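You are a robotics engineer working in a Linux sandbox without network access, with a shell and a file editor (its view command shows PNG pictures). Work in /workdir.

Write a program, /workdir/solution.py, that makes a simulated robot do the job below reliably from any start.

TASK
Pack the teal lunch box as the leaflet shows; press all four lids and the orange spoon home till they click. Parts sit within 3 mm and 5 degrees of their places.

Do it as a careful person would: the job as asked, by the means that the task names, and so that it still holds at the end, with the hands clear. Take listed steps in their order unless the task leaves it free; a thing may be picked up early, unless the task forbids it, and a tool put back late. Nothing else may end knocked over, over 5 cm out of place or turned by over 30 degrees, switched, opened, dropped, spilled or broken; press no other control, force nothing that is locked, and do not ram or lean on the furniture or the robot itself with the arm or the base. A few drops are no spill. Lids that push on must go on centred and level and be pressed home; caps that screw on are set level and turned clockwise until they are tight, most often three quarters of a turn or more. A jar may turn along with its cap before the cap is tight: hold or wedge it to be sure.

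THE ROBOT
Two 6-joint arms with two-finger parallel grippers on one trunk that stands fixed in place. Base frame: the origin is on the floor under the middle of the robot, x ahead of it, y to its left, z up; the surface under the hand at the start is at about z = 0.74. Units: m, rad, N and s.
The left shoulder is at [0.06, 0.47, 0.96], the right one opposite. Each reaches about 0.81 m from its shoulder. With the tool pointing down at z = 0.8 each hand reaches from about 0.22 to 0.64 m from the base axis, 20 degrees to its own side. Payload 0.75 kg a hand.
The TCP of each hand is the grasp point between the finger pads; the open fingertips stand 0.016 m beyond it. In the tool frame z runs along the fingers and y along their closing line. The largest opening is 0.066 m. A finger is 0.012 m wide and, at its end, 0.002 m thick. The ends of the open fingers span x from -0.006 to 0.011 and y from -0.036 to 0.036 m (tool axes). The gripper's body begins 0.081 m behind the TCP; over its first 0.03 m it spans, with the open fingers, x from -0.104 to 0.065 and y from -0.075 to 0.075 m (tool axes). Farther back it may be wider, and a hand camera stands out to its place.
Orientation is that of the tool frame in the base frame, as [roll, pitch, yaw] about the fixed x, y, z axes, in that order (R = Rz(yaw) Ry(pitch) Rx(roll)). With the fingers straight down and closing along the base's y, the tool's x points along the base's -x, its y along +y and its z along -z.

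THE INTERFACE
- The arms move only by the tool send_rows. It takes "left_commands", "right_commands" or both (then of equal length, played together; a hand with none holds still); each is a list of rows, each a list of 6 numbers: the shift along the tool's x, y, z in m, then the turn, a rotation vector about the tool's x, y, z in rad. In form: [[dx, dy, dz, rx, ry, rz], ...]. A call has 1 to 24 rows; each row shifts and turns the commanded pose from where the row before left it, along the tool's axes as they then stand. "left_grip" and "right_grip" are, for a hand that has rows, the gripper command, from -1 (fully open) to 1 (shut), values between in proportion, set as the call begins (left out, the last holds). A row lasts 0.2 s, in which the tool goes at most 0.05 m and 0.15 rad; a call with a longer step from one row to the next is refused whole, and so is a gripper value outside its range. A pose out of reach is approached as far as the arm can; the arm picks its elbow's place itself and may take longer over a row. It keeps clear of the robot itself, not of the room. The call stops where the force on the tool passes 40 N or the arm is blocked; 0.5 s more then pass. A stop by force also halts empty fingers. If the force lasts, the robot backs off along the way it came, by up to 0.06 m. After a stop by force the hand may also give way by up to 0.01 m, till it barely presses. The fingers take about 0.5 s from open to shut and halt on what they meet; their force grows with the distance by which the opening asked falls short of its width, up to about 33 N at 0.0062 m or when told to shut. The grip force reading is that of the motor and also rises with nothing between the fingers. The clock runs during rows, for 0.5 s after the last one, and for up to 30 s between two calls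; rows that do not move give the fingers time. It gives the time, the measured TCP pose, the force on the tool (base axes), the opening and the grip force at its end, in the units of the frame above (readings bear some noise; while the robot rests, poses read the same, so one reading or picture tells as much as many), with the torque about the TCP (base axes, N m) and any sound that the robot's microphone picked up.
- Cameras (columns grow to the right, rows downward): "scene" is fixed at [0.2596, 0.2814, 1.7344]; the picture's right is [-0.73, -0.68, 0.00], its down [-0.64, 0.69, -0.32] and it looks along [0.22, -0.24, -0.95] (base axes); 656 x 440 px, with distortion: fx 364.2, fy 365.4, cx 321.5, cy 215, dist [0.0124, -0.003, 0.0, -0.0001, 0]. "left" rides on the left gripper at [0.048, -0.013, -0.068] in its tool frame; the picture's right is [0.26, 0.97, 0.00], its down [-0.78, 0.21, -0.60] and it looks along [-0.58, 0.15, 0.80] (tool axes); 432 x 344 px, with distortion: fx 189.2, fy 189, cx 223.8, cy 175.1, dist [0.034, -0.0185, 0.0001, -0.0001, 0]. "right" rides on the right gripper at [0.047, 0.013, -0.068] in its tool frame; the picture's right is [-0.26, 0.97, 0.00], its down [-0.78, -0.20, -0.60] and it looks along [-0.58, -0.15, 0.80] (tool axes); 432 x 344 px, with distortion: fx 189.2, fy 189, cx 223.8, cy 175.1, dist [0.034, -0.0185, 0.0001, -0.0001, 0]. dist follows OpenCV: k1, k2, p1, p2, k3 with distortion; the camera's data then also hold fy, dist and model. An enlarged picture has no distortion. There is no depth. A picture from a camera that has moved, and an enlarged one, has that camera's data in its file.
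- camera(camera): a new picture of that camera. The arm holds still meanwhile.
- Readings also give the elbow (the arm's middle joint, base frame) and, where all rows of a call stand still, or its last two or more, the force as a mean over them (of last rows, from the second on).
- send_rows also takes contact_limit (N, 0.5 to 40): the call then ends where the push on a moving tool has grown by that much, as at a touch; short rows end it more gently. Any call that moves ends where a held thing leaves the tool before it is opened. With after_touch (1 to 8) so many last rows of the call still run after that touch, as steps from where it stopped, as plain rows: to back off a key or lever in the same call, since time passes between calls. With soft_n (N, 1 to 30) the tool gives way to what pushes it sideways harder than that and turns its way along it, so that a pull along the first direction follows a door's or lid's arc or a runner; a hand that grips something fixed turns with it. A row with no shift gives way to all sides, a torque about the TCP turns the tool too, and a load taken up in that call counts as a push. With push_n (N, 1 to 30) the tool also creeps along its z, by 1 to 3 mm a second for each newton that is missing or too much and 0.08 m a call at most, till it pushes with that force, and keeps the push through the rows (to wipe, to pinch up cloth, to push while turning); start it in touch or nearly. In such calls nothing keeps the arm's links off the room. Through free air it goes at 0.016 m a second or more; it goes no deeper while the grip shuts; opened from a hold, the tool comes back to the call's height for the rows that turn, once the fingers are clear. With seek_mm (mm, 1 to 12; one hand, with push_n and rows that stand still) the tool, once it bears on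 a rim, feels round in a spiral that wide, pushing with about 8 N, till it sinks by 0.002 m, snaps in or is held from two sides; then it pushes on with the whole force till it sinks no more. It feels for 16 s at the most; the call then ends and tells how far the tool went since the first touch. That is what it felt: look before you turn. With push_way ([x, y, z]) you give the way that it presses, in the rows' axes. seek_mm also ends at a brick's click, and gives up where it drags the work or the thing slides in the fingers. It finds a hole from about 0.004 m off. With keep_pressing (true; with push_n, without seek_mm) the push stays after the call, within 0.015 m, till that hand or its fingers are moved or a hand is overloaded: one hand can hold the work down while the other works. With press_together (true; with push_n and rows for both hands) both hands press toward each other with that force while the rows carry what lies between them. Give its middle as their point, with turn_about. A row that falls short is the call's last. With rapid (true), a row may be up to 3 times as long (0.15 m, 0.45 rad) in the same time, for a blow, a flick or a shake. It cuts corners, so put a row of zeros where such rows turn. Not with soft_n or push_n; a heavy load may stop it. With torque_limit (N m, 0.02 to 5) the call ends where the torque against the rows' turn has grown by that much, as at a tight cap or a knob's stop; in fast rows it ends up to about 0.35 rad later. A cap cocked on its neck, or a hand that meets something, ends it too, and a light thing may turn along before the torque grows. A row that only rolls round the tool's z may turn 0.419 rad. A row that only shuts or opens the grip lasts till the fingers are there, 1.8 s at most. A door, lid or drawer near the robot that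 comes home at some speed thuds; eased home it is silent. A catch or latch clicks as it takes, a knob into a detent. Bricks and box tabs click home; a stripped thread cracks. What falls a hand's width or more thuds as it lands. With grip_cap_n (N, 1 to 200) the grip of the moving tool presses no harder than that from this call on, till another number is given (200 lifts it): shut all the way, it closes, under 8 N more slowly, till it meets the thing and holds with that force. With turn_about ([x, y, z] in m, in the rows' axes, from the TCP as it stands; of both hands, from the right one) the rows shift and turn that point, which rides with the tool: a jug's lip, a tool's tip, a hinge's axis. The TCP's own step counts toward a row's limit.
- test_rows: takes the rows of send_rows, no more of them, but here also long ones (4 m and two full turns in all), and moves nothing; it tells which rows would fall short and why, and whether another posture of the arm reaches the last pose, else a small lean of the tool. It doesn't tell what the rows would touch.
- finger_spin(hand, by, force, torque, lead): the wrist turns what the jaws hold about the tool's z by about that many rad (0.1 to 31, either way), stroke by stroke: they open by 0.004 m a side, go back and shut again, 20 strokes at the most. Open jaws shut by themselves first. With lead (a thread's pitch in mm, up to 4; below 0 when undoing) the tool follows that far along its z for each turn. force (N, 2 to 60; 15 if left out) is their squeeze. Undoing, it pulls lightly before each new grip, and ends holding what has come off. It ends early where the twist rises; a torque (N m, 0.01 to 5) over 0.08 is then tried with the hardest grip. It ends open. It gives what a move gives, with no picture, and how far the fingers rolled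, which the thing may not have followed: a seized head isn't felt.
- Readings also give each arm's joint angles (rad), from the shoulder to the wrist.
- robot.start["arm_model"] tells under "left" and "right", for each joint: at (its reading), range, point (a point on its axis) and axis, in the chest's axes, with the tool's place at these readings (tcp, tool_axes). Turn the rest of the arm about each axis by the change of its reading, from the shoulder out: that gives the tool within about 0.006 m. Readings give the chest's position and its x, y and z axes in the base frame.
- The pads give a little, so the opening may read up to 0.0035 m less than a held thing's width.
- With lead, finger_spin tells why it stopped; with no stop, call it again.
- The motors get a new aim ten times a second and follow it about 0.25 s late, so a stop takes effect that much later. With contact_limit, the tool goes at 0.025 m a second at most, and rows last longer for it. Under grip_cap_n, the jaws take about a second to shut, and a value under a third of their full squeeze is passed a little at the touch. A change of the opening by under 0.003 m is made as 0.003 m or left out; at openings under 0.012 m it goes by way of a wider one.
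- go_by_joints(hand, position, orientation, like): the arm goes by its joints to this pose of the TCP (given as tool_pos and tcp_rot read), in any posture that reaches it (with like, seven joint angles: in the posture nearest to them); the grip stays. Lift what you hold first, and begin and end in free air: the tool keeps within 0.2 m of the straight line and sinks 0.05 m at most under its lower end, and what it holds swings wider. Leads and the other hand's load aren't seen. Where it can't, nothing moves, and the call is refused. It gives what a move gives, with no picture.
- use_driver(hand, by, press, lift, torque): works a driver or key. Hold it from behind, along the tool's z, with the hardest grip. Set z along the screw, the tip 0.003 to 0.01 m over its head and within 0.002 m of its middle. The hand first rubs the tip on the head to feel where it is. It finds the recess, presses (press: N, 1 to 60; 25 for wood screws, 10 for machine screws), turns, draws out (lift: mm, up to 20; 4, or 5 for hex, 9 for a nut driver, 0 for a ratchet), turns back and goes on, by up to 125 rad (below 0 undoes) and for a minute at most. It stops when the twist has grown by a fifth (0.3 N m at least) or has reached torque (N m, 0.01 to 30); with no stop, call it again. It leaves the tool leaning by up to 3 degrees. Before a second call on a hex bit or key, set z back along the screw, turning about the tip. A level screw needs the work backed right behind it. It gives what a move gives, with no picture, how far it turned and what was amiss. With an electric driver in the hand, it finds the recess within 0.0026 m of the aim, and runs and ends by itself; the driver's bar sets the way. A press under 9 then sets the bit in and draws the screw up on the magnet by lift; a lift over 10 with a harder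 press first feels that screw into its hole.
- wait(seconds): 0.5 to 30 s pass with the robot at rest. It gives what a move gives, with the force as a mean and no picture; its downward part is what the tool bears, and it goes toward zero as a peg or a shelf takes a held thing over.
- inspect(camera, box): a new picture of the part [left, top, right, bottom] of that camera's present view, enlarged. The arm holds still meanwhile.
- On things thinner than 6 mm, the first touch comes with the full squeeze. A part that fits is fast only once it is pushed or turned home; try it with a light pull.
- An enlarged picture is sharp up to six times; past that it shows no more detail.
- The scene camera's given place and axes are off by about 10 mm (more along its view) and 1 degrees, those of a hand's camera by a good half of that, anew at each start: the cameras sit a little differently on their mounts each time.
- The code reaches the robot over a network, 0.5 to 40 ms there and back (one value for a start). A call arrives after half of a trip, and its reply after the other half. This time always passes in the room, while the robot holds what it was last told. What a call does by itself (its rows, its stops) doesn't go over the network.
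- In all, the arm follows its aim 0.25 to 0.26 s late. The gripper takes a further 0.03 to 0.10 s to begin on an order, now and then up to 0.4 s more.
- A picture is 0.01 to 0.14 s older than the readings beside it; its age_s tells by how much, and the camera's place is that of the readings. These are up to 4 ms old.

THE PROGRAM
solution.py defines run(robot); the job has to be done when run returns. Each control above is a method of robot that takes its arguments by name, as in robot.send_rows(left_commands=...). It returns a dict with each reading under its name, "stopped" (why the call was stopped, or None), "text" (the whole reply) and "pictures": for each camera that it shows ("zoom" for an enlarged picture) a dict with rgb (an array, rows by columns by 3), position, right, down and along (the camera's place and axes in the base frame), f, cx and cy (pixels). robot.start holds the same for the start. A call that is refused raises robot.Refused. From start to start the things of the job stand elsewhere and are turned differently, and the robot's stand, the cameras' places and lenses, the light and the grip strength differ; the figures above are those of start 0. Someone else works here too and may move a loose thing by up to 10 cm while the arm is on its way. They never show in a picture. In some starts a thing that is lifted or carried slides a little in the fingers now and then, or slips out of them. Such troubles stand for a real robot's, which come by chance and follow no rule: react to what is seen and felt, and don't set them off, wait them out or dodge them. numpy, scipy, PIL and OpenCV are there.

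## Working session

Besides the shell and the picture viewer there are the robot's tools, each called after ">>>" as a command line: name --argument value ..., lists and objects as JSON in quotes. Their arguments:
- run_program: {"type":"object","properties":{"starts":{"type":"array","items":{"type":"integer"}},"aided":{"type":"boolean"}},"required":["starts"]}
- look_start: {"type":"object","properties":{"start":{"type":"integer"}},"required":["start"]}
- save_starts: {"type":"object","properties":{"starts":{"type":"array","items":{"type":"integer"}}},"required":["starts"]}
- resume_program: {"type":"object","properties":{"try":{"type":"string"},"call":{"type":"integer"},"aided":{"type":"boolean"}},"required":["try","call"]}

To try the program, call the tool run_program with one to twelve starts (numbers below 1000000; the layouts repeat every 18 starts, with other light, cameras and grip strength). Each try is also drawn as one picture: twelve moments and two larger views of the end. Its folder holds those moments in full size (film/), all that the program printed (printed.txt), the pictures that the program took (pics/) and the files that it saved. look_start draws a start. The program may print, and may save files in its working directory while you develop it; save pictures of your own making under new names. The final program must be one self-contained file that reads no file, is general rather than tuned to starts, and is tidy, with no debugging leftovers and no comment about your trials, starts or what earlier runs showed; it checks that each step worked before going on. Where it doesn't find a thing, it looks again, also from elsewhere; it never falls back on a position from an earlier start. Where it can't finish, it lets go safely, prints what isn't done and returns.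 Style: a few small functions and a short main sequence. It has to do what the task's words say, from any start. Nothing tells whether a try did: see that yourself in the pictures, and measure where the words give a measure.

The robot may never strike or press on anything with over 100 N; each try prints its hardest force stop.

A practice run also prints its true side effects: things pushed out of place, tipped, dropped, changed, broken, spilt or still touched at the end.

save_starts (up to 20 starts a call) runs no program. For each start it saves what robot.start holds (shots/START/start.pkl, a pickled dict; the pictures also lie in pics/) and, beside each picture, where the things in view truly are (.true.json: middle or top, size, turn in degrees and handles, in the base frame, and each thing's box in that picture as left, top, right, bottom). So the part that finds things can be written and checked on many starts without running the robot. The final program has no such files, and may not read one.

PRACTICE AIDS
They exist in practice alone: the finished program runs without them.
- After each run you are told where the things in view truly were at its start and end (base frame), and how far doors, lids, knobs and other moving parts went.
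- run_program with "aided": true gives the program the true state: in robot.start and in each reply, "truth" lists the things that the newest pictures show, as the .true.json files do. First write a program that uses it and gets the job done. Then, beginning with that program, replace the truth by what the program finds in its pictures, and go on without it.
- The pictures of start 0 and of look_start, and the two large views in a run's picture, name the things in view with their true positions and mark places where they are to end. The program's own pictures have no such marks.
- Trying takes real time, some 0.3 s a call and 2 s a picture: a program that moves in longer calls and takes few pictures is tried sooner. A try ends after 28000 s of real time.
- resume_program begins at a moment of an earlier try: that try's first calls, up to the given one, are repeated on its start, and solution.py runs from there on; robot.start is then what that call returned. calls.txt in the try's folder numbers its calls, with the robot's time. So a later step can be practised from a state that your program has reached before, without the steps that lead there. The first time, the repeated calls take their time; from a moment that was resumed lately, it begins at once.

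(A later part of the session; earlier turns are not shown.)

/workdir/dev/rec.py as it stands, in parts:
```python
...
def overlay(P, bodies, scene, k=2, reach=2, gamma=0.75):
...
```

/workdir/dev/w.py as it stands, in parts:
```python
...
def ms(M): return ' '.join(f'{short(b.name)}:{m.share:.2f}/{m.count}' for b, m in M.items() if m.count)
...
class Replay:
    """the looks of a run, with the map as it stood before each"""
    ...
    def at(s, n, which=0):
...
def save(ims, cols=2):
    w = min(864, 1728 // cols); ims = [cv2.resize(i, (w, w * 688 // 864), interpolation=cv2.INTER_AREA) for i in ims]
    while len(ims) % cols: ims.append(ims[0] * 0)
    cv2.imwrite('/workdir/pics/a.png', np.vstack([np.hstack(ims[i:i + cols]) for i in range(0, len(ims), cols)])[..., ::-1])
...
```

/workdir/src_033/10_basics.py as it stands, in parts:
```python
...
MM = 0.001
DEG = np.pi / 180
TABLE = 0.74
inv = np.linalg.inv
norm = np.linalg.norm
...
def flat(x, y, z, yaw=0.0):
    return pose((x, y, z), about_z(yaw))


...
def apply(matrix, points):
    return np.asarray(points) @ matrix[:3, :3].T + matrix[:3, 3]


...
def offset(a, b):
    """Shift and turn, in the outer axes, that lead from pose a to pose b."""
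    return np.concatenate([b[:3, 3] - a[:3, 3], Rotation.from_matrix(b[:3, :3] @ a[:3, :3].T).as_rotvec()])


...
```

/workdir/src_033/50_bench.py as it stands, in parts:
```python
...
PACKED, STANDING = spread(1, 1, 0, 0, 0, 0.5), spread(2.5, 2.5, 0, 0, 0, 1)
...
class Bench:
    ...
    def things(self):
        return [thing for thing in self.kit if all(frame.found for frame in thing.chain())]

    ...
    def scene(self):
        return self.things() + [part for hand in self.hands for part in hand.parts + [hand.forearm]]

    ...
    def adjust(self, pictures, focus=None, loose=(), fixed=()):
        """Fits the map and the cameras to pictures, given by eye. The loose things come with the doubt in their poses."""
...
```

```bash
cd /workdir; cut -c1-230 runs/034_start70/log.txt | sed -n '28,120p'
```

```text
[29 39 61]   look s [ 0.01  0.    1.46  0.01 -0.01 -0.  ] tealunbox:0.82/95 redpotlid:0.82/18 bluicepac:0.79/15 man:0.68/24 boa:0.85/23 tra:0.72/70
[29 39 61]   seek -> True cpu 1.5
[29 39 61] seek    
[30 42 62]   grip r 65.9 -> 66.1 0.1
[32 46 65]   swoop travel r [-2.21  0.66  1.03  0.1   0.3   0.25]
[33 46 66]   look r [ 2.03 -3.9  -5.67  1.4   1.24  2.01] tealunbox:0.79/43 boa:0.53/11 tra:0.92/87
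[33 46 67]   look r [-0.09 -0.1  -0.17 -0.02  0.1   0.04] tealunbox:0.74/42 londiv:0.76/54 boa:0.53/11 tra:0.93/86
[33 46 83]   look r [-0.1  -0.15  0.16 -0.04  0.04 -0.  ] tealunbox:0.76/42 lunboxlid:0.91/155 londiv:0.76/54 shodiv:0.33/32 shodiv:0.40/36 boa:0.53/11 tra:0.90/73
[33 46 85]   seek -> True cpu 4.7
[34 46 90]   look l [ 0.18  0.41  0.04 -0.02 -0.06  0.1 ] tealunbox:0.83/171 londiv:0.60/36 shodiv:0.03/31 shodiv:0.75/44 oraspo:0.75/12
[35 46 91]   look r [-0.02  0.12  0.59 -0.13 -0.06  0.02] tealunbox:0.76/71 lunboxlid:0.83/19 londiv:0.69/12 tra:0.85/23
[35 46 91] choose_stand 
[35 46 95]   choose_stand -> (array([477.11, 143.38]), -90, ('left', '[ 35.  -77.5  48. ] [-0.  0. -0.]', array([405.11, 143.38]), -24)) cpu 1.8
[37 57 99]   swoop travel r [-1.13 -0.34 -1.59 -0.09  0.25 -0.1 ]
[38 57 100]   look r [ 0.81 -1.91 -0.26  0.07 -0.11  0.32] tealunbox:0.79/152 greguapot:0.76/21 redsalpot:0.69/22 yelquepot:0.82/24 grepotlid:0.87/27 redpotlid:0.44/12 yelpotlid:0.82/24 foibur:0.57/13 man:0.75/24 boa:0.62/22 tra:0
[39 58 101]   grip l 65.9 -> 66.1 0.0
[41 64 106]   swoop travel l [-1.89  0.53 -0.9   0.    0.02 -0.16]
[42 64 107]   look l [-1.47 -6.46 -9.51 -0.62 -0.37 -1.38] tealunbox:0.65/49 lunboxlid:0.81/81 londiv:0.35/27 oraspo:0.79/29 tra:0.38/12
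[44 70 111]   swoop 2 [-0.11  0.57  0.18 -0.78 -0.31  0.55] dq [7.07 0.11 2.73]
[45 70 113]   look l [ 0.19  1.35 -0.61 -0.4  -0.08  0.21] tealunbox:0.66/49 lunboxlid:0.85/68 londiv:0.50/34 shodiv:0.29/13 oraspo:0.84/27 tra:0.31/12
[46 72 114]   grip l 20.0 -> 19.9 0.0
[48 74 116]   lower True [-0.84 -1.47 -0.16 -0.69  0.28  0.73]
[49 75 117]   grip l 0.0 -> 6.6 32.0
[54 87 133]   grip l 13.0 -> 13.6 0.1
[56 91 136] find_again teal lunch box
[56 91 136] seek   
[58 95 140]   swoop travel l [-1.81 -0.86  0.22 -0.25  0.12 -0.09]
[60 98 141]   swoop travel r [ 0.21 -1.86  2.46  0.26 -0.37 -0.09]
[61 98 143]   look s [-0.05  0.04  2.79  0.01 -0.    0.02] lunboxlid:0.89/86 londiv:0.69/61 shodiv:0.21/29 shodiv:0.69/41 greguapot:0.76/17 grepotlid:0.87/27 redpotlid:0.88/28 yelpotlid:0.76/17 foibur:0.77/35 foibur:0.70/35 bluice
[61 98 146]   look s [ 0.01 -0.    0.89 -0.   -0.    0.  ] tealunbox:0.85/106 lunboxlid:0.89/86 londiv:0.71/61 shodiv:0.24/29 shodiv:0.69/41 greguapot:0.76/17 grepotlid:0.87/27 redpotlid:0.88/28 yelpotlid:0.76/17 foibur:0.77/35 fo
[61 98 146]   seek -> True cpu 2.2
[61 98 146] fetch long divider
[61 98 146] choose_grip long divider
[61 98 146] TROUBLE long divider: no grip reaches both the thing and its place
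[62 102 148]   grip r 69.1 -> 66.1 0.0
[63 103 150] take_stock
[64 103 151]   look s [ 0.06  0.12 -4.    0.03 -0.02  0.01] tealunbox:0.85/196 lunboxlid:0.85/23 bluicepac:0.84/21 man:0.91/51 boa:0.88/38 tra:0.89/34
[65 103 153]   look s [-0.05 -0.14  1.89  0.01 -0.01 -0.01] tealunbox:0.94/84 greguapot:0.86/38 redsalpot:0.74/38 yelquepot:0.90/38 grepotlid:0.91/39 redpotlid:0.91/39 yelpotlid:0.88/38 foibur:0.73/45 foibur:0.74/44 bluicepac:0.91
[66 103 155]   look s [-0.04 -0.02 -0.05 -0.    0.   -0.  ] tealunbox:0.95/77 lunboxlid:0.85/104 shodiv:0.62/48 shodiv:0.63/45 oraspo:0.86/53 tra:0.67/95
[66 103 155] find_again long divider
[66 103 155] seek   
[67 105 156]   grip r 65.9 -> 66.1 0.1
[69 110 159]   swoop travel r [ 0.13  1.5   1.12 -0.41 -0.05  0.07]
[70 110 160]   look r [ 0.44  1.39 -0.45 -0.26  0.32 -0.11] tealunbox:0.85/22 lunboxlid:0.90/112 shodiv:0.50/38 shodiv:0.60/36 oraspo:0.68/40 tra:0.91/76
[70 110 161]   look r [ 0.03  0.    0.09 -0.01  0.01 -0.01] tealunbox:0.85/22 lunboxlid:0.90/112 londiv:0.87/49 shodiv:0.50/38 shodiv:0.62/36 oraspo:0.73/40 tra:0.91/76
[70 110 162]   seek -> True cpu 1.0
[70 110 162] choose_stand 
[70 110 163]   choose_stand -> (array([417.77, 141.02]), -34, ('left', '[35.  77.5 48. ] [-0.  0. -0.]', array([405.77, 109.02]), 8)) cpu 1.6
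[72 116 168]   swoop travel r [-1.46  0.85  1.38 -0.14 -0.1  -0.15]
[73 116 169]   look r [ 1.19 -0.   -0.76  0.22 -0.14  0.37] tealunbox:0.85/180 greguapot:0.78/28 redsalpot:0.67/11 yelquepot:0.79/20 grepotlid:0.86/24 redpotlid:0.81/27 yelpotlid:0.85/22 foibur:0.59/15 foibur:0.60/29 bluicepac:0.8
[74 118 170]   grip l 65.9 -> 65.5 0.0
[76 123 175]   swoop travel l [-1.83  1.52 -0.3   0.12  0.37 -0.01]
[77 123 176]   look l [ 2.11  1.61  0.91  1.85 -0.01  0.01] tealunbox:0.80/63 greguapot:0.78/14 redpotlid:0.71/34 boa:0.81/17
[79 129 179]   swoop 2 [ 2.97 -4.14  1.93 -1.15 -1.4  -0.18] dq [  5.48 -10.13  -4.3 ]
[81 135 183]   swoop 2 [-1.6   1.15 -1.09 -0.5  -0.29  0.  ] dq [ 5.27 -0.83 -4.67]
[82 135 184]   look l [-0.25  0.21 -0.24  0.    0.04  0.02] tealunbox:0.75/60 greguapot:0.78/14 redpotlid:0.72/32 boa:0.81/17
[83 140 187]   swoop 1 [ 1.01  1.18 -0.85 -0.48 -0.48  0.13] dq [ 3.02  2.15 -3.06]
[84 141 189]   grip l 20.0 -> 20.6 0.0
[85 142 190]   lower True [ 0.1   1.62 -0.17 -0.29 -0.03  0.17]
[86 143 191]   grip l 0.0 -> 2.4 32.0
[91 153 203]   grip l 13.0 -> 13.6 0.0
[93 156 205] find_again teal lunch box
[93 156 205] seek   
[95 161 209]   swoop travel l [-2.22  1.66  0.44 -0.46  0.11  0.13]
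[96 161 210]   look s [ 0.01 -0.14  0.98 -0.01 -0.   -0.01] lunboxlid:0.88/82 londiv:0.80/56 shodiv:0.70/42 shodiv:0.69/41 greguapot:0.73/11 grepotlid:0.87/27 redpotlid:0.87/27 yelpotlid:0.73/11 foibur:0.74/35 foibur:0.65/35 bluic
[96 161 212]   look s [-0.02 -0.04  0.52 -0.    0.   -0.  ] tealunbox:0.79/94 lunboxlid:0.88/82 londiv:0.77/56 shodiv:0.70/42 shodiv:0.64/41 greguapot:0.67/11 grepotlid:0.87/27 redpotlid:0.87/27 yelpotlid:0.73/11 foibur:0.70/35 fo
[96 161 212]   seek -> True cpu 1.9
[96 161 212] fetch long divider
[96 161 212] choose_grip long divider
[96 161 212]   choose_grip -> ('[-55.     0.    33.27] [-43.   0.  -0.]', '[-43.   0.  -0.]') cpu 0.1
[97 164 214]   grip r 65.9 -> 66.1 0.1
[99 169 218]   swoop travel r [-2.39 -0.44 -0.9  -0.14  0.36 -0.03]
[100 169 219]   look r [ 1.   -2.12 -2.75  0.54 -1.16 -0.19] tealunbox:0.54/29 lunboxlid:0.85/77 londiv:0.86/59 shodiv:0.69/73 shodiv:0.66/34 greguapot:0.36/10 oraspo:0.78/54 tra:0.53/15
[100 169 219] TROUBLE long divider: the long divider lies the other way round
[101 170 220]   grip r 69.1 -> 66.1 0.1
[102 172 221] choose_stand 
[102 172 223]   choose_stand -> (array([405.38, 111.49]), 8, ('left', '[-112.5  -40.    48. ] [ -0.   0. -90.]', array([393.38,  95.49]), -4)) cpu 1.4
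[104 178 227]   swoop travel r [-2.98  1.22  3.33  0.   -0.76 -0.03]
[105 178 229]   look r [ 0.03 -0.34  0.91 -0.07  0.12 -0.08] tealunbox:0.79/155 lunboxlid:0.78/14 greguapot:0.77/27 yelquepot:0.74/15 grepotlid:0.85/23 redpotlid:0.72/25 yelpotlid:0.79/20 foibur:0.57/23 foibur:0.66/27 bluicepac:0.
[106 180 230]   grip l 65.9 -> 65.5 0.1
[108 185 234]   swoop travel l [-2.98  1.8  -1.04 -0.1   0.15 -0.15]
[109 185 235]   look l [-0.31 -0.59  0.31 -1.08 -0.07 -0.39] tealunbox:0.65/41 lunboxlid:0.95/105 londiv:0.33/11 oraspo:0.31/12 tra:0.88/39
[111 191 240]   swoop 2 [ 0.01 -1.03 -0.82 -0.71 -0.71 -0.12] dq [-4.11 -2.34  2.74]
[112 191 241]   look l [ 0.02 -0.22  0.18  0.   -0.01 -0.06] tealunbox:0.68/44 lunboxlid:0.90/111 londiv:0.25/12 oraspo:0.30/16 tra:0.88/39
[113 193 243]   grip l 20.0 -> 20.6 0.0
[114 194 243]   lower True [-1.1   0.56  0.86  0.03 -0.26 -0.21]
[115 195 244]   grip l 0.0 -> 2.4 32.3
[119 202 252]   grip l 13.0 -> 13.6 0.1
[121 205 255] find_again teal lunch box
[121 205 255] seek   
[123 210 258]   swoop travel l [-0.55  3.76 -2.14  0.3  -0.06  0.29]
[124 210 260]   look s [ 0.03  0.02 -0.18 -0.   -0.    0.01] lunboxlid:0.89/109 londiv:0.75/61 shodiv:0.74/42 shodiv:0.69/41 grepotlid:0.83/19 redpotlid:0.87/27 foibur:0.67/35 foibur:0.72/35 bluicepac:0.89/31 man:0.79/25 oraspo:0.
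[124 210 262]   look s [ 0.   -0.    0.81  0.01 -0.    0.  ] tealunbox:0.88/77 lunboxlid:0.87/109 londiv:0.77/61 shodiv:0.76/42 shodiv:0.67/41 grepotlid:0.83/19 redpotlid:0.87/27 foibur:0.69/35 foibur:0.72/35 bluicepac:0.89/31 man
```

```bash
cd /workdir; grep -n "" runs/034_start55/log.txt | awk '/fetch blue ice/{f=1} f' | cut -d: -f2- | sed -E 's/ (greguapot|redsalpot|yelquepot|grepotlid|redpotlid|yelpotlid|lunboxlid|oraspo|boa|tra):[0-9.]+\/[0-9]+//g' | cut -c1-240 | head -75
```

```text
[569 930 1220] fetch blue ice pack
[569 930 1220] choose_grip blue ice pack
[569 930 1220]   choose_grip -> ('[ 0.  0. 37.] [-0.  0. -0.]', '.] [-0.  0. -0.]') cpu 0.1
[570 933 1222]   grip l 65.9 -> 66.0 0.0
[572 938 1226]   swoop travel l [-0.46  3.93  0.08  0.24  0.01 -0.02]
[573 938 1227]   look l [ 0.42  1.58  1.57  0.63 -0.08 -0.93] tealunbox:0.67/18 foibur:0.47/11 foibur:0.48/25 bluicepac:0.83/48 man:0.75/32
[575 944 1232]   swoop 2 [ 0.43 -0.91 -0.55 -1.36 -1.06 -0.13] dq [  4.94 -13.93  -6.97]
[576 944 1233]   look l [-1.04 -0.26 -1.13  0.04 -0.32 -0.1 ] tealunbox:0.65/16 bluicepac:0.84/59 man:0.74/31
[577 945 1234]   grip l 31.0 -> 30.9 0.1
[578 946 1235]   lower True [ 0.37 -1.67 -0.54 -0.58 -0.53 -0.37]
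[579 947 1237]   grip l 0.0 -> 19.2 33.1
[580 950 1241] deliver blue ice pack
[580 950 1241] choose_seat blue ice pack
[580 950 1241]   choose_seat -> (0, np.float64(6.4)) cpu 0.0
[582 954 1246]   swoop travel l [-5.66  0.05 -3.03  0.23  0.53 -0.05]
[584 954 1250]   look l [-0.59 -0.3   0.08 -0.09 -0.47  0.62] r [ 0.07 -0.1   0.13 -0.02  0.01 -0.03] tealunbox:0.80/233 londiv:0.78/46 shodiv:0.78/36 shodiv:0.86/80 foibur:0.59/50 foibur:0.63/37 bluicepac:0.81/106 fin:0.83/25 fin:0.81/27
[584 954 1250]     in hand [ 4.84  0.31 51.96] [-179.35   -0.52 -179.71]  in box [ 22.04 -36.51  87.39   0.2    1.09  90.44] true [ 22.28 -36.24  80.  ] yaw 91 tilt [2] map-true [ 0.08 -0.04  0.99]
[584 954 1250] choose_seat blue ice pack
[584 954 1250]   choose_seat -> (0, np.float64(7.1)) cpu 0.0
[586 962 1258]   swoop 2 [-0.14 -0.14 -1.27 -0.16 -0.26 -0.43] dq [ -2.59 -10.6   -5.39]
[588 962 1260]   look l [-0.12  0.07 -0.18  0.06  0.01 -0.03] r [ 0.03 -0.02  0.15 -0.   -0.01  0.01] tealunbox:0.84/197 londiv:0.82/40 shodiv:0.50/10 shodiv:0.74/80 foibur:0.56/60 foibur:0.71/43 bluicepac:0.87/105 fin:0.79/24 fin:0.78/23
[588 962 1261]     in hand [ 4.98  0.32 51.37] [-178.87   -0.78 -179.85]  in box [ 22.14 -32.92  55.12   0.27   0.31  89.67] true [ 22.14 -32.25  47.  ] yaw 90 tilt [0] map-true [ 0.14 -0.66  1.72]
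[590 969 1268]   swoop 2 [ 1.2  -1.64 -0.04 -2.87 -1.46 -0.13] dq [ 1.65 -6.07 -4.14]
[591 972 1273]   swoop 1 [-1.28 -0.45  1.23 -2.82 -1.43 -0.13] dq [ 1.6  -7.94 -1.14]
[592 976 1277]   swoop 1 [-0.79  0.05 -0.12 -2.47 -1.37 -0.06] dq [-0.76 -1.81  0.78]
[594 976 1279]   look l [-0.23 -0.06 -0.09  0.03 -0.1  -0.  ] r [ 0.09 -0.01 -0.06  0.   -0.01 -0.01] tealunbox:0.83/198 londiv:0.76/42 shodiv:0.77/78 foibur:0.55/61 foibur:0.75/38 bluicepac:0.86/105 fin:0.86/24 fin:0.81/23
[594 976 1279]     in hand [ 4.9   0.3  51.65] [-178.73   -0.97 -179.91]  in box [ 23.07 -33.04  53.83  -0.87  -2.78  89.92] true [ 22.17 -33.25  46.  ] yaw 90 tilt [3] map-true [-0.01 -0.27  1.4 ]
[599 982 1287]   lower True [-0.16 -2.98  2.42 -0.29 -0.06 -0.16]
[601 982 1289]   look l [-0.04 -0.02  0.06 -0.22  0.03 -0.  ] r [-0.01 -0.02 -0.01 -0.03 -0.02  0.  ] tealunbox:0.83/149 londiv:0.77/40 shodiv:0.69/44 shodiv:0.83/77 foibur:0.55/46 foibur:0.76/25 bluicepac:0.75/67 fin:0.76/21 fin:0.64/24
[601 982 1289]     in hand [ 4.7   0.71 52.94] [-179.11   -1.09 -179.56]  in box [ 24.72 -32.4   14.11  -0.74  -0.65  89.44] true [ 25.14 -32.14   8.  ] yaw 90 tilt [1] map-true [-0.77 -0.24 -0.3 ]
[603 989 1299]   swoop 2 [ 1.05  0.05 -0.79 -2.48 -1.56  0.26] dq [-4.28 -3.85  5.9 ]
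[605 989 1301]   look l [ 0.04 -0.12 -0.07  0.2   0.03 -0.04] r [-0.02 -0.   -0.08  0.02 -0.01  0.01] tealunbox:0.83/198 londiv:0.78/41 shodiv:0.50/14 shodiv:0.82/81 foibur:0.54/63 foibur:0.73/44 bluicepac:0.93/105 fin:0.86/24 fin:0.81/23
[605 989 1301]     in hand [ 4.82  0.36 51.97] [-179.     -0.82 -179.91]  in box [ 23.31 -31.05  54.44  -0.4   -3.09  90.5 ] true [ 23.1  -31.21  47.  ] yaw 91 tilt [3] map-true [-0.67 -0.51  1.02]
[610 994 1306]   lower True [-0.12  0.82 -0.71  0.48 -0.4   0.44]
[612 994 1309]   look l [-0.08  0.16  0.2  -0.39 -0.07  0.01] r [-0.   -0.01  0.02 -0.02 -0.01  0.  ] tealunbox:0.82/142 londiv:0.73/41 shodiv:0.74/46 shodiv:0.80/78 foibur:0.53/47 foibur:0.78/23 bluicepac:0.69/66 fin:0.80/21 fin:0.41/23
[612 994 1309]     in hand [ 4.62  0.4  52.83] [-179.29   -0.93 -179.63]  in box [ 21.01 -32.35  11.55   0.15  -0.42  90.14] true [ 21.14 -32.28   5.  ] yaw 90 tilt [1] map-true [-0.19 -0.21  0.15]
[613 997 1313]   grip l 23.0 -> 23.1 0.1
[616 1002 1318]   grip l 65.9 -> 66.0 0.0
[618 1002 1321]   look l [ 0.18 -0.14 -0.07  0.34  0.22  0.1 ] r [-0.05  0.04  0.28 -0.05  0.07 -0.  ] tealunbox:0.82/204 londiv:0.69/67 shodiv:0.82/62 shodiv:0.83/89 foibur:0.51/67 foibur:0.66/47 bluicepac:0.82/70
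[620 1010 1328]   swoop travel l [-0.78  1.34 -1.01  0.36 -0.11  0.1 ]
[621 1010 1330]   look l [ 1.36  3.13 -0.84 -0.28 -0.03 -0.15] tealunbox:0.58/114 londiv:0.49/64 shodiv:0.81/27 shodiv:0.71/30 foibur:0.63/27 foibur:0.61/37 bluicepac:0.75/36
[621 1010 1330] END blue ice pack [ 3.09 -0.    0.  ]  true [ 22.14 -32.25  -3.  ] yaw 90 tilt [0] map-true [2.94 0.08 0.9 ]
[621 1010 1330] TROUBLE blue ice pack: the blue ice pack does not sit right
[622 1012 1332]   grip l 69.0 -> 66.0 0.1
[623 1014 1334] choose_stand 
[623 1014 1335]   choose_stand -> (array([362.31,  15.74]), -93, None) cpu 0.7
[623 1014 1335] fetch blue ice pack
[623 1014 1335] choose_grip blue ice pack
[623 1014 1335] TROUBLE blue ice pack: no grip reaches both the thing and its place
[624 1016 1337]   grip l 69.0 -> 66.0 0.1
[625 1019 1339] take_stock
[627 1023 1343]   swoop travel l [ 2.17 -0.12  0.78 -0.42 -0.44  0.12]
[628 1023 1345]   look l [ 1.43  0.26 -0.01 -0.03 -0.03 -0.01] tealunbox:0.71/160 londiv:0.83/49 shodiv:0.77/35 shodiv:0.68/33 foibur:0.53/25 foibur:0.44/42
[629 1023 1347]   look s [ 0.16 -0.03 -2.24  0.01 -0.01  0.02] tealunbox:0.97/203 londiv:0.94/73 shodiv:0.85/35 shodiv:0.88/36 foibur:0.78/59 foibur:0.78/59 man:0.82/35
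[630 1023 1349]   look s [-0.03 -0.03  0.38 -0.    0.   -0.  ] tealunbox:0.92/96 londiv:0.87/34 shodiv:0.82/29 shodiv:0.78/14 foibur:0.82/45 foibur:0.72/45 man:0.72/35
[631 1023 1350]   look s [-0.05  0.01  1.95 -0.    0.01 -0.01] tealunbox:0.86/54 londiv:0.74/27 shodiv:0.84/27 shodiv:0.85/29 foibur:0.73/11 foibur:0.72/13
[631 1023 1350] find_again blue ice pack
[631 1023 1350] seek   
[632 1027 1352]   grip r 65.9 -> 66.0 0.2
[634 1030 1356]   swoop travel r [-0.04 -1.86  1.13  0.19  0.09  0.02]
[635 1030 1357]   look r [ 2.79  3.45 -2.6   0.29  1.47  1.29] tealunbox:0.88/100 londiv:0.64/43 shodiv:0.51/31 shodiv:0.78/33 foibur:0.68/24 foibur:0.58/23 man:0.75/16
[635 1030 1357]   seek -> True cpu 0.6
[635 1030 1357] choose_stand 
[635 1030 1359]   choose_stand -> (array([361.32,  17.36]), -92, None) cpu 0.7
[635 1030 1359] fetch blue ice pack
[635 1030 1359] choose_grip blue ice pack
[635 1030 1359] TROUBLE blue ice pack: no grip reaches both the thing and its place
[636 1033 1360]   grip l 69.0 -> 66.0 0.1
[637 1034 1362] take_stock
[639 1038 1366]   swoop travel r [ 0.75  0.01  0.96  0.77 -0.39  0.02]
[640 1038 1367]   look r [ 0.52  1.09 -0.92 -0.26  0.2  -0.09] tealunbox:0.83/155 londiv:0.81/50 shodiv:0.84/33 shodiv:0.89/50 foibur:0.62/20 foibur:0.60/31 man:0.75/16
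[641 1038 1368]   look s [ 0.06 -0.04 -2.31  0.01 -0.   -0.  ] tealunbox:0.97/203 londiv:0.93/72 shodiv:0.85/35 shodiv:0.88/37 foibur:0.81/59 foibur:0.78/59 man:0.82/35
[642 1038 1371]   look s [-0.02 -0.03  0.26 -0.    0.   -0.  ] tealunbox:0.91/96 londiv:0.87/34 shodiv:0.82/29 shodiv:0.79/15 foibur:0.82/45 foibur:0.72/45 man:0.67/35
[643 1038 1372]   look s [-0.01  0.    1.74 -0.01  0.   -0.  ] tealunbox:0.86/54 londiv:0.77/27 shodiv:0.84/27 shodiv:0.85/29 foibur:0.66/10 foibur:0.72/13
[643 1038 1372] find_again blue ice pack
```

```bash
cd /workdir; grep -c "other way round" runs/02[5-9]*/log.txt runs/03*/log.txt | grep -v ":0"; cat lg | head -20
```

```text
runs/034_start70/log.txt:1
#!/usr/bin/env python3
# lg RUN [from to] [-v]: compact log
import sys,re
a=[x for x in sys.argv[1:] if x[0]!='-']; v='-v' in sys.argv; q='-q' in sys.argv
lo,hi=(int(a[1]),int(a[2])) if len(a)>2 else (16,10**9)
cur=''; out=[]; n=0
def rnd(t): return re.sub(r'\s+',' ',re.sub(r'-?\d+\.\d*',lambda m:('%.1f'%float(m.group())).replace('-0.0','0').replace('.0','') if ':' not in t[max(0,m.start()-1):m.start()] else m.group()[1:],t)).replace('[ ','[').replace(' ]',']')
for l in open(f'/workdir/runs/{a[0]}/log.txt'):
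    m=re.match(r'\[(\d+) (\d+) \d+\] (.*)',l)
    if not m:
        if lo<=n<=hi: print(l.rstrip()[:200])
        continue
    n,t=int(m.group(1)),m.group(3).strip()
    w=t.split()
    if 'stops so far' in t and 'stopped' not in t and 'heard' not in t: continue
    if w[0] in('fetch','deliver','tamp'): cur=''.join(x[:3] for x in w[1:])
    if not lo<=n<=hi or (w[0] in('choose_grip','choose_seat','choose_stand','seek') and '->' not in t): continue
    if q and w[0] in('look','in','swoop','grip','choose_seat','deliver','seek'): continue
    if w[0]=='swoop':
        if not v: continue
```

```bash
cd /workdir; ./show 034_start55 2 618l 621l
```

```text
(no output)
```

View /workdir/pics/a.png

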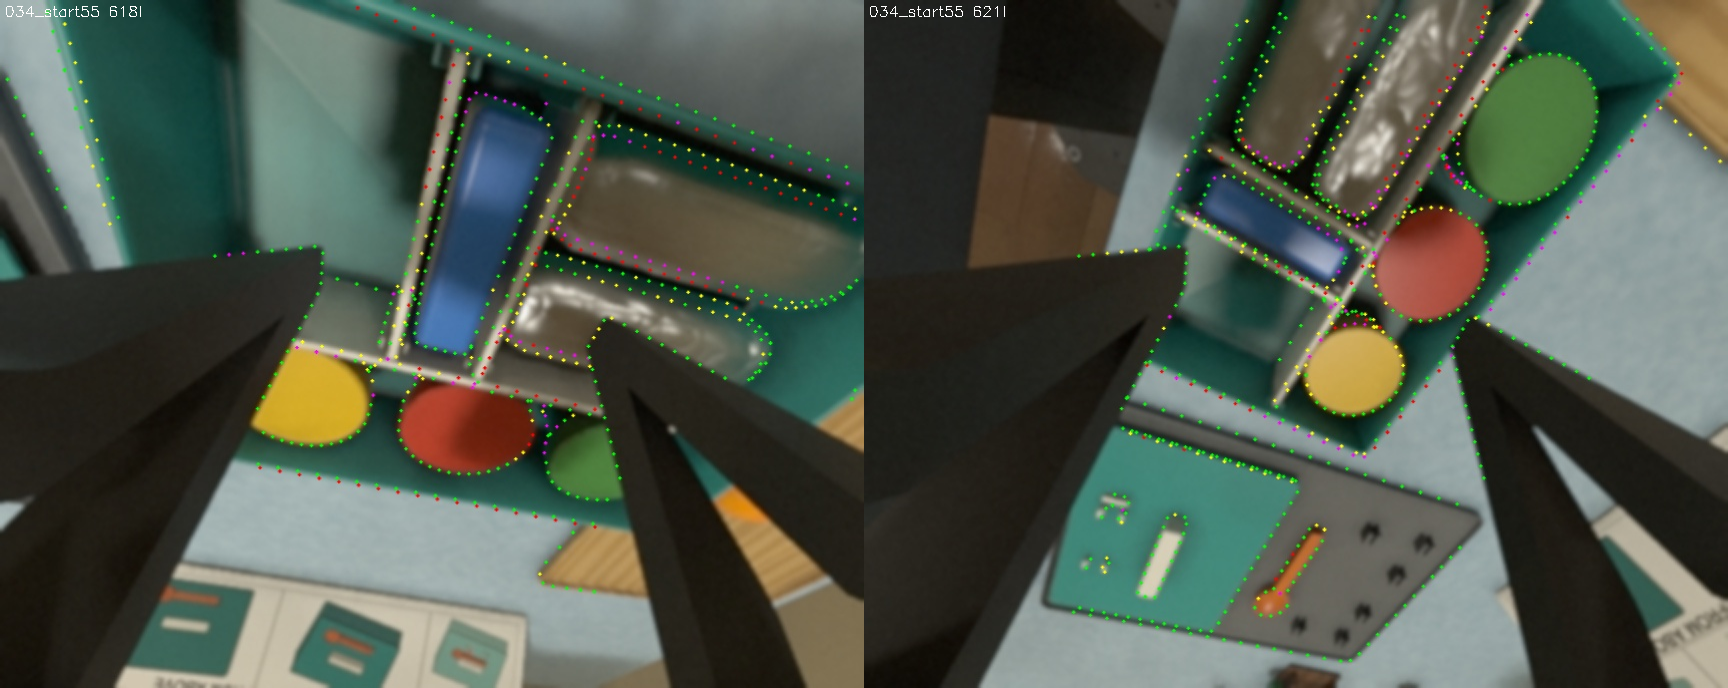

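```bash
cd /workdir; ./p <<'EOF'
from w import *
R=Replay('034_start55')
b,jobs,P,focus,loose=R.at(621)
ice=jobs[11].thing
print(ice.name, offset(np.eye(4),inv(b.box.pose)@ice.pose)/U, b.left.doubt)
ims=[]
p=list(P.values())[0]
def crop(im,k=6): return im[int(70*k):int(180*k),int(150*k):int(290*k)]
M=b.adjust(P,focus,loose); print(ms(M)); print(offset(np.eye(4),inv(b.box.pose)@ice.pose)/U)
ims.append(crop(overlay(p,b.things(),b.scene(),6,gamma=0.6)))
ice.local=jobs[11].seat@at(0.2,-0.1)
ims.append(crop(overlay(p,[ice],b.scene(),6,gamma=0.6)))
save(ims)
EOF
```

```text
blue ice pack [ 21.71 -32.25   4.3    0.     0.    90.  ] 0.9496625683017741
tealunbox:0.58/114 lunboxlid:0.94/103 londiv:0.49/64 shodiv:0.81/27 shodiv:0.71/30 greguapot:0.20/6 redsalpot:0.33/2 yelquepot:0.44/5 grepotlid:0.82/40 redpotlid:0.89/32 yelpotlid:0.74/27 foibur:0.63/27 foibur:0.61/37 bluicepac:0.70/36 oraspo:0.79/25 boa:0.50/4 tra:0.92/49
[ 25.09 -32.14   4.3    0.     0.    90.23]
```

View /workdir/pics/a.png

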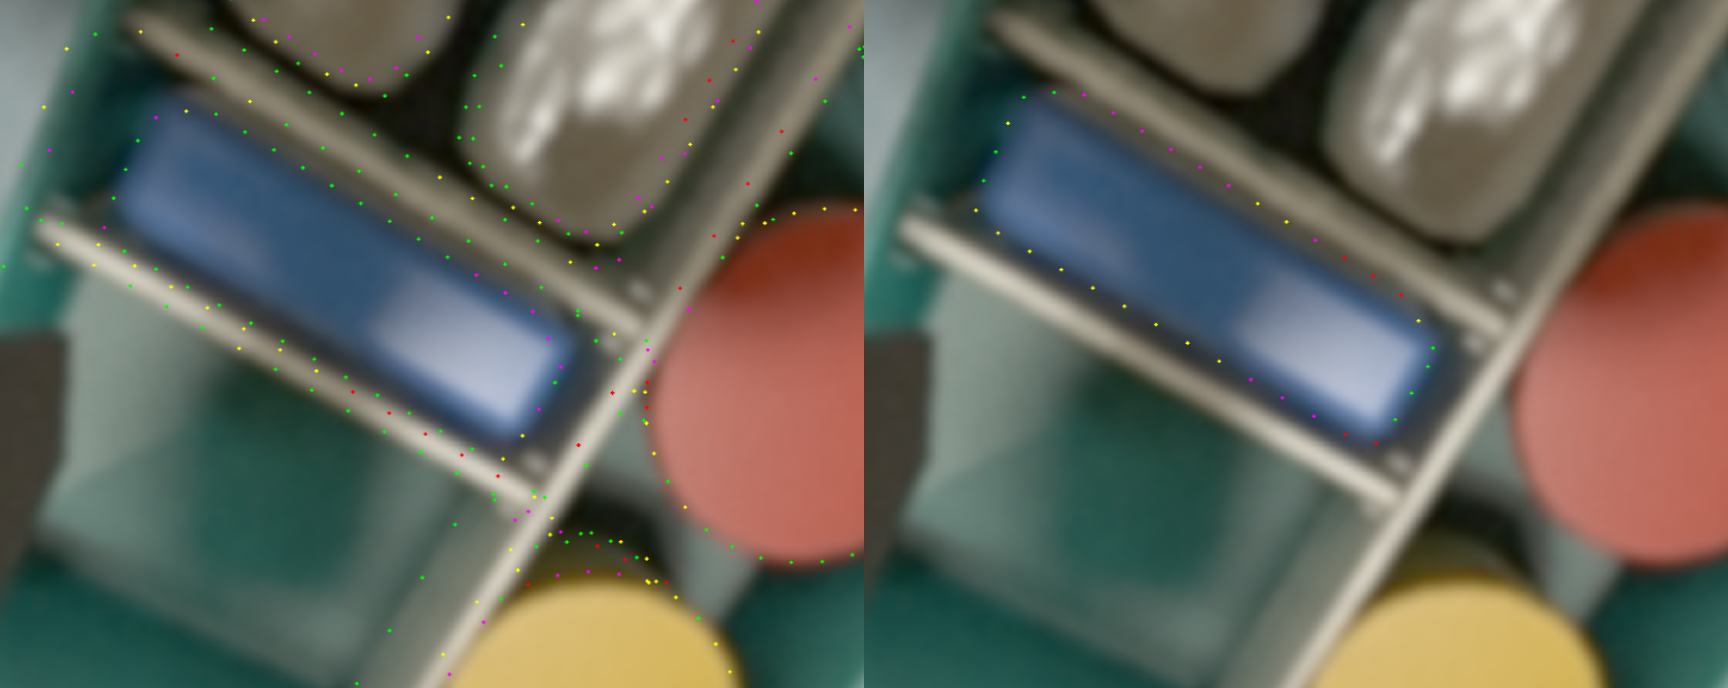

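```bash
cd /workdir; cat > dev/soft.py <<'EOF'
# errors of the looks at soft things: held (last), released (both hands), above
from w import *
import re
def true_in_box(L, n, name, near):
    box=None; best=None
    for e in L[:n]:
        T=e[2].get('truth') or []
        bx=next((x for x in T if x['name']=='teal lunch box'),None); c=[x for x in T if x['name']==name]
        box=bx or box
        if box and c:
            B=flat(*box['centre'][:2],TABLE,box['yaw']*DEG); p=min((apply(inv(B),x['centre']) for x in c),key=lambda p:norm(p[:2]-near))
            if norm(p[:2]-near)<0.02: best=p
    return best
def cases(runs):
    for d in sorted(sum((glob.glob(f'/workdir/runs/{r}_start*') for r in runs),[])):
        run=d.split('/')[-1]; R=Replay(run)
        for k,e in enumerate(R.S):
            if e[1] in ('foil burrito','blue ice pack','mandarin') and len(e[2])==1 and e[4] and np.allclose(list(e[4].values())[0],STANDING) and e[3]==0 and len(R.S[k-1][2])==2:
                yield run,R,k,list(e[4])[0]
def mid(st,i): 
    b=st['frames']; l=b[i][0]; return l
if __name__=='__main__':
  out={}
  for run,R,k,i in cases(sys.argv[1:]):
    name=R.S[k][1]; hgt={'foil burrito':18,'blue ice pack':22.5,'mandarin':18.5}[name]*MM
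    pos=[apply(R.S[j][-1]['frames'][i][0],(0,0,hgt))[:2] for j in (k-1,k,min(k+1,len(R.S)-1))]
    if R.S[k+1][-1]['frames'][i][1]!=0: continue
    t=true_in_box(R.L,R.S[k][0],name,pos[1])
    if t is None: continue
    out.setdefault(name,[]).append([(p-t[:2])/MM for p in pos])
    if max(norm(p-t[:2]) for p in pos[1:])>2*MM: print(run,R.S[k][0],name,*[(p-t[:2])/MM for p in pos])
  for name,v in out.items():
    v=np.array(v); print(name,len(v))
    for tag,e in (('held',v[:,0]),('rel',v[:,1]),('above',v[:,2]),('median',np.median(v,1)),('mean',v.mean(1)),('mean23',v[:,1:].mean(1))): print('  ',tag,'mean',e.mean(0),'sd',e.std(0),'max',norm(e,axis=1).max().round(1))
EOF
cd dev; python3 soft.py 028 034 2>&1 | tail -60
```

```text
028_start111 574 foil burrito [-0.09  0.9 ] [0.  0.1] [0.52 3.18]
028_start28 586 foil burrito [2.24 1.28] [2.66 0.72] [ 1.22 -0.31]
034_start55 621 blue ice pack [-1.1  -0.32] [-0.43  0.  ] [2.94 0.08]
034_start58 699 mandarin [0.42 1.01] [ 0.05 -0.21] [-1.05 -1.73]
034_start61 561 foil burrito [ 3.98 -2.58] [3.91 3.13] [0.71 0.45]
034_start61 671 blue ice pack [-0.03  1.34] [-0.18  2.87] [-0.15  1.38]
034_start64 567 foil burrito [0.54 0.43] [2.36 1.14] [ 0.49 -0.11]
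foil burrito 40
   held mean [0.07 0.05] sd [1.19 0.87] max 5.1
   rel mean [0.29 0.27] sd [0.94 0.67] max 5.0
   above mean [0.24 0.43] sd [0.5  0.68] max 3.2
   median mean [0.2  0.25] sd [0.8 0.5] max 3.9
   mean mean [0.2  0.25] sd [0.72 0.54] max 2.9
   mean23 mean [0.26 0.35] sd [0.66 0.56] max 2.9
blue ice pack 20
   held mean [-0.2   0.01] sd [0.55 0.53] max 1.4
   rel mean [0.05 0.19] sd [0.33 0.74] max 2.9
   above mean [0.07 0.25] sd [0.74 0.5 ] max 2.9
   median mean [-0.1   0.14] sd [0.36 0.48] max 1.4
   mean mean [-0.03  0.15] sd [0.36 0.55] max 1.9
   mean23 mean [0.06 0.22] sd [0.4  0.59] max 2.1
mandarin 22
   held mean [ 0.97 -0.13] sd [1.13 0.86] max 4.3
   rel mean [0.43 0.12] sd [0.52 0.58] max 2.0
   above mean [-0.01 -0.09] sd [0.51 0.88] max 2.0
   median mean [ 0.43 -0.01] sd [0.48 0.7 ] max 1.7
   mean mean [ 0.46 -0.03] sd [0.53 0.67] max 1.8
   mean23 mean [0.21 0.02] sd [0.42 0.69] max 1.5
```

```bash
cd /workdir; awk '/fetch mandarin/{f=1} f' runs/034_start57/log.txt | grep -v " look " | cut -c1-240 | head -60
```

```text
[577 927 1141] fetch mandarin
[577 927 1141] choose_grip mandarin
[577 927 1141]   choose_grip -> ('[ 0.  0. 15.] [-12.   0.  -0.]', '[-12.   0.  -0.]') cpu 0.1
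[578 929 1142]   grip l 65.9 -> 65.5 0.1
[580 933 1145]   swoop travel l [-1.03  0.12  0.93 -0.38  0.13  0.09]
[583 939 1151]   swoop 2 [ 1.33 -1.08  1.18 -0.35 -1.57  0.04] dq [-8.51 -9.48 10.86]
[585 940 1153]   grip l 61.0 -> 60.5 0.1
[587 942 1155]   lower True [ 0.91 -0.33  0.65  0.22 -0.53  0.25]
[588 945 1158]   grip l 0.0 -> 47.0 3.8
[589 948 1161] deliver mandarin
[589 948 1161] choose_seat mandarin
[589 948 1161]   choose_seat -> (-30, np.float64(3.8)) cpu 0.0
[591 954 1168]   swoop travel l [-2.3   2.5  -4.43  0.5   0.48 -0.01]
[593 954 1171]     in hand [ 8.13  0.48 30.92] [ 179.75  -12.61 -179.99]  in box [ 76.07 -35.87  87.05  -1.07   1.32 -30.12] true [ 76.63 -36.21  76.  ] yaw -2 tilt [2] map-true [-0.07  0.56  0.64]
[593 954 1171] choose_seat mandarin
[593 954 1172]   choose_seat -> (-30, np.float64(3.7)) cpu 0.0
[595 961 1180]   swoop 2 [-0.23 -2.28  1.44 -0.78 -0.26 -0.01] dq [  6.57 -14.27  -3.97]
[597 961 1182]     in hand [ 8.13  0.35 30.93] [ 179.95  -11.5  -179.95]  in box [ 77.33 -31.8   61.82   0.41  -1.85 -29.76] true [ 76.95 -33.23  51.  ] yaw -1 tilt [1] map-true [-0.23  1.45  0.41]
[599 967 1189]   swoop 2 [-0.77  0.39 -1.65 -2.79 -2.53 -0.39] dq [-6.48 -9.25 -1.69]
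[601 967 1191]     in hand [ 7.92  0.33 31.07] [-179.87  -10.67 -179.94]  in box [ 75.8  -32.61  58.03   3.05  -3.12 -30.07] true [ 74.85 -34.01  47.  ] yaw -2 tilt [3] map-true [-0.27  0.72  0.58]
[606 973 1198]   lower True [-0.3  -1.42  0.45 -0.62 -0.14 -0.28]
[608 973 1200]     in hand [ 7.09  0.58 31.48] [-179.88  -10.85 -179.95]  in box [ 77.21 -33.09  10.11  -0.01  -0.05 -30.12] true [ 75.95 -33.12  -1.  ] yaw -2 tilt [2] map-true [1.25 0.04 0.71]
[609 979 1208]   swoop 1 [ 0.07 -1.38  0.96 -3.54 -2.37 -0.02] dq [  5.55 -13.06  -4.72]
[611 985 1214]   swoop 2 [ 1.56  0.43 -0.22 -3.22 -2.11  0.17] dq [ 5.49 -5.83 -4.9 ]
[612 989 1219]   swoop 1 [-0.25 -0.1  -0.14 -2.96 -2.   -0.05] dq [ 3.26  0.7  -2.88]
[614 989 1221]     in hand [ 7.75  0.53 31.07] [-179.59  -10.3  -179.91]  in box [ 75.74 -32.03  60.57   3.01  -2.85 -30.28] true [ 74.85 -34.01  50.  ] yaw -2 tilt [2] map-true [-0.24  1.29  0.12]
[620 995 1228]   lower True [ 0.24 -0.64 -0.19 -0.26 -0.19 -0.53]
[622 995 1232]     in hand [ 7.06  0.56 31.59] [-179.49  -10.46 -179.9 ]  in box [ 76.67 -32.63   8.78   0.02  -0.24 -30.13] true [ 75.95 -33.12  -2.  ] yaw -2 tilt [2] map-true [0.64 0.5  0.38]
[624 1005 1244]   swoop 2 [-0.07 -2.04 -0.17 -3.53 -1.99 -0.06] dq [11.37 -7.68 -8.56]
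[627 1014 1256]   swoop 3 [ 1.9  -0.77  1.33 -3.32 -3.1  -0.57] dq [ -8.37 -16.62  -6.9 ]
[629 1021 1265]   swoop 2 [ 0.59 -1.47  1.01 -2.98 -2.78 -0.78] dq [-8.35 -4.57 -6.72]
[630 1025 1269]   swoop 1 [ 1.15  0.33 -2.36 -2.62 -2.51 -0.62] dq [-8.22 -2.73 -6.72]
[632 1025 1272]     in hand [ 7.75  0.54 31.18] [-179.29  -10.05 -179.85]  in box [ 74.98 -30.42  58.31   3.41  -2.75 -30.72] true [ 74.07 -31.92  48.  ] yaw -2 tilt [3] map-true [-0.22  0.68 -0.14]
[634 1033 1280]   swoop 2 [ 1.81 -2.64  0.53 -3.14 -2.15  0.21] dq [1.9  2.89 2.62]
[635 1037 1285]   swoop 1 [-1.11 -0.98  0.05 -2.68 -2.02 -0.09] dq [-1.57  6.36  3.08]
[636 1041 1290]   swoop 1 [-1.54 -1.42  0.53 -2.73 -2.08  0.21] dq [-2.61  4.44 10.09]
[638 1048 1301]   swoop 2 [ 0.77  0.8  -0.7  -2.98 -2.11 -0.08] dq [ 2.24 -3.95 -5.74]
[640 1048 1303]     in hand [ 7.88  0.59 31.08] [-179.17  -10.39 -179.83]  in box [ 75.15 -30.99  59.78   2.87  -2.27 -29.9 ] true [ 73.96 -32.91  49.  ] yaw -2 tilt [2] map-true [0.25 1.23 0.34]
[646 1054 1313]   lower True [-0.55 -1.13  0.13  0.35 -0.17 -0.25]
[648 1054 1315]     in hand [ 7.06  0.74 31.56] [-179.15  -10.83 -179.84]  in box [ 77.15 -33.2    9.23  -0.1    1.04 -30.07] true [ 76.95 -33.23  -2.  ] yaw -2 tilt [3] map-true [ 0.53 -0.03  0.82]
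[648 1054 1316] TROUBLE mandarin: the mandarin did not go down on to its seat
[649 1057 1321] deliver mandarin
[649 1057 1321] choose_seat mandarin
[649 1057 1321]   choose_seat -> (-30, np.float64(2.5)) cpu 0.0
[651 1061 1327]   swoop travel l [-2.97  2.23 -6.92  0.32  0.61  0.08]
[653 1061 1330]     in hand [ 7.5   0.86 31.36] [-179.08  -10.54 -179.81]  in box [ 72.48 -36.06  83.81  -0.54  -0.53 -30.56] true [ 71.56 -36.68  73.  ] yaw -2 tilt [3] map-true [0.8  0.83 0.4 ]
[653 1061 1330] choose_seat mandarin
[653 1061 1331]   choose_seat -> (-30, np.float64(2.8)) cpu 0.0
[655 1067 1341]   swoop 2 [-1.55  1.11 -0.1   0.22 -0.22 -0.18] dq [-5.69 -4.17  1.95]
[657 1067 1343]     in hand [ 7.6   0.69 31.31] [-178.84   -9.4  -179.76]  in box [ 73.39 -33.58  59.37   0.18  -0.91 -29.91] true [ 72.76 -34.8   49.  ] yaw -2 tilt [3] map-true [ 0.34  1.24 -0.03]
[659 1074 1353]   swoop 2 [ 1.02 -2.47 -1.13 -3.32 -2.01  0.38] dq [ 6.52 -3.42  2.27]
[660 1078 1359]   swoop 1 [-0.87  1.1   0.76 -3.16 -1.83  0.59] dq [ 7.52 -3.9   4.12]
[661 1082 1364]   swoop 1 [-0.14  0.04  0.37 -3.09 -1.98  0.44] dq [ 4.19 -1.87  4.42]
[663 1082 1367]     in hand [ 7.64  0.72 31.26] [-178.76   -9.68 -179.73]  in box [ 75.9  -31.85  61.08   2.72  -2.39 -29.36] true [ 74.96 -33.02  50.  ] yaw -1 tilt [2] map-true [-0.02  0.52  0.64]
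[669 1088 1375]   lower True [-0.83 -0.37  0.56  0.27  0.08  0.44]
[671 1088 1380]     in hand [ 7.15  0.82 31.51] [-178.71   -9.96 -179.74]  in box [ 76.24 -33.38   8.77  -0.34   0.4  -29.45] true [ 75.85 -34.12  -2.  ] yaw -1 tilt [4] map-true [0.54 0.81 0.37]
[673 1097 1390]   swoop 2 [-0.86 -1.68  0.12 -2.96 -2.52 -0.67] dq [-5.07 -2.94 -4.74]
[674 1101 1395]   swoop 1 [ 1.31  0.15 -0.6  -2.63 -2.43 -0.54] dq [-7.71  4.01 -5.09]
[675 1105 1399]   swoop 1 [-0.14 -0.49  0.37 -2.72 -2.48 -0.59] dq [-7.49  2.18 -3.39]
[677 1105 1402]     in hand [ 7.62  0.84 31.38] [-178.42   -9.58 -179.69]  in box [ 75.3  -31.7   61.18   3.43  -2.72 -30.54] true [ 73.96 -32.91  51.  ] yaw -2 tilt [2] map-true [ 0.21  0.39 -0.27]
```

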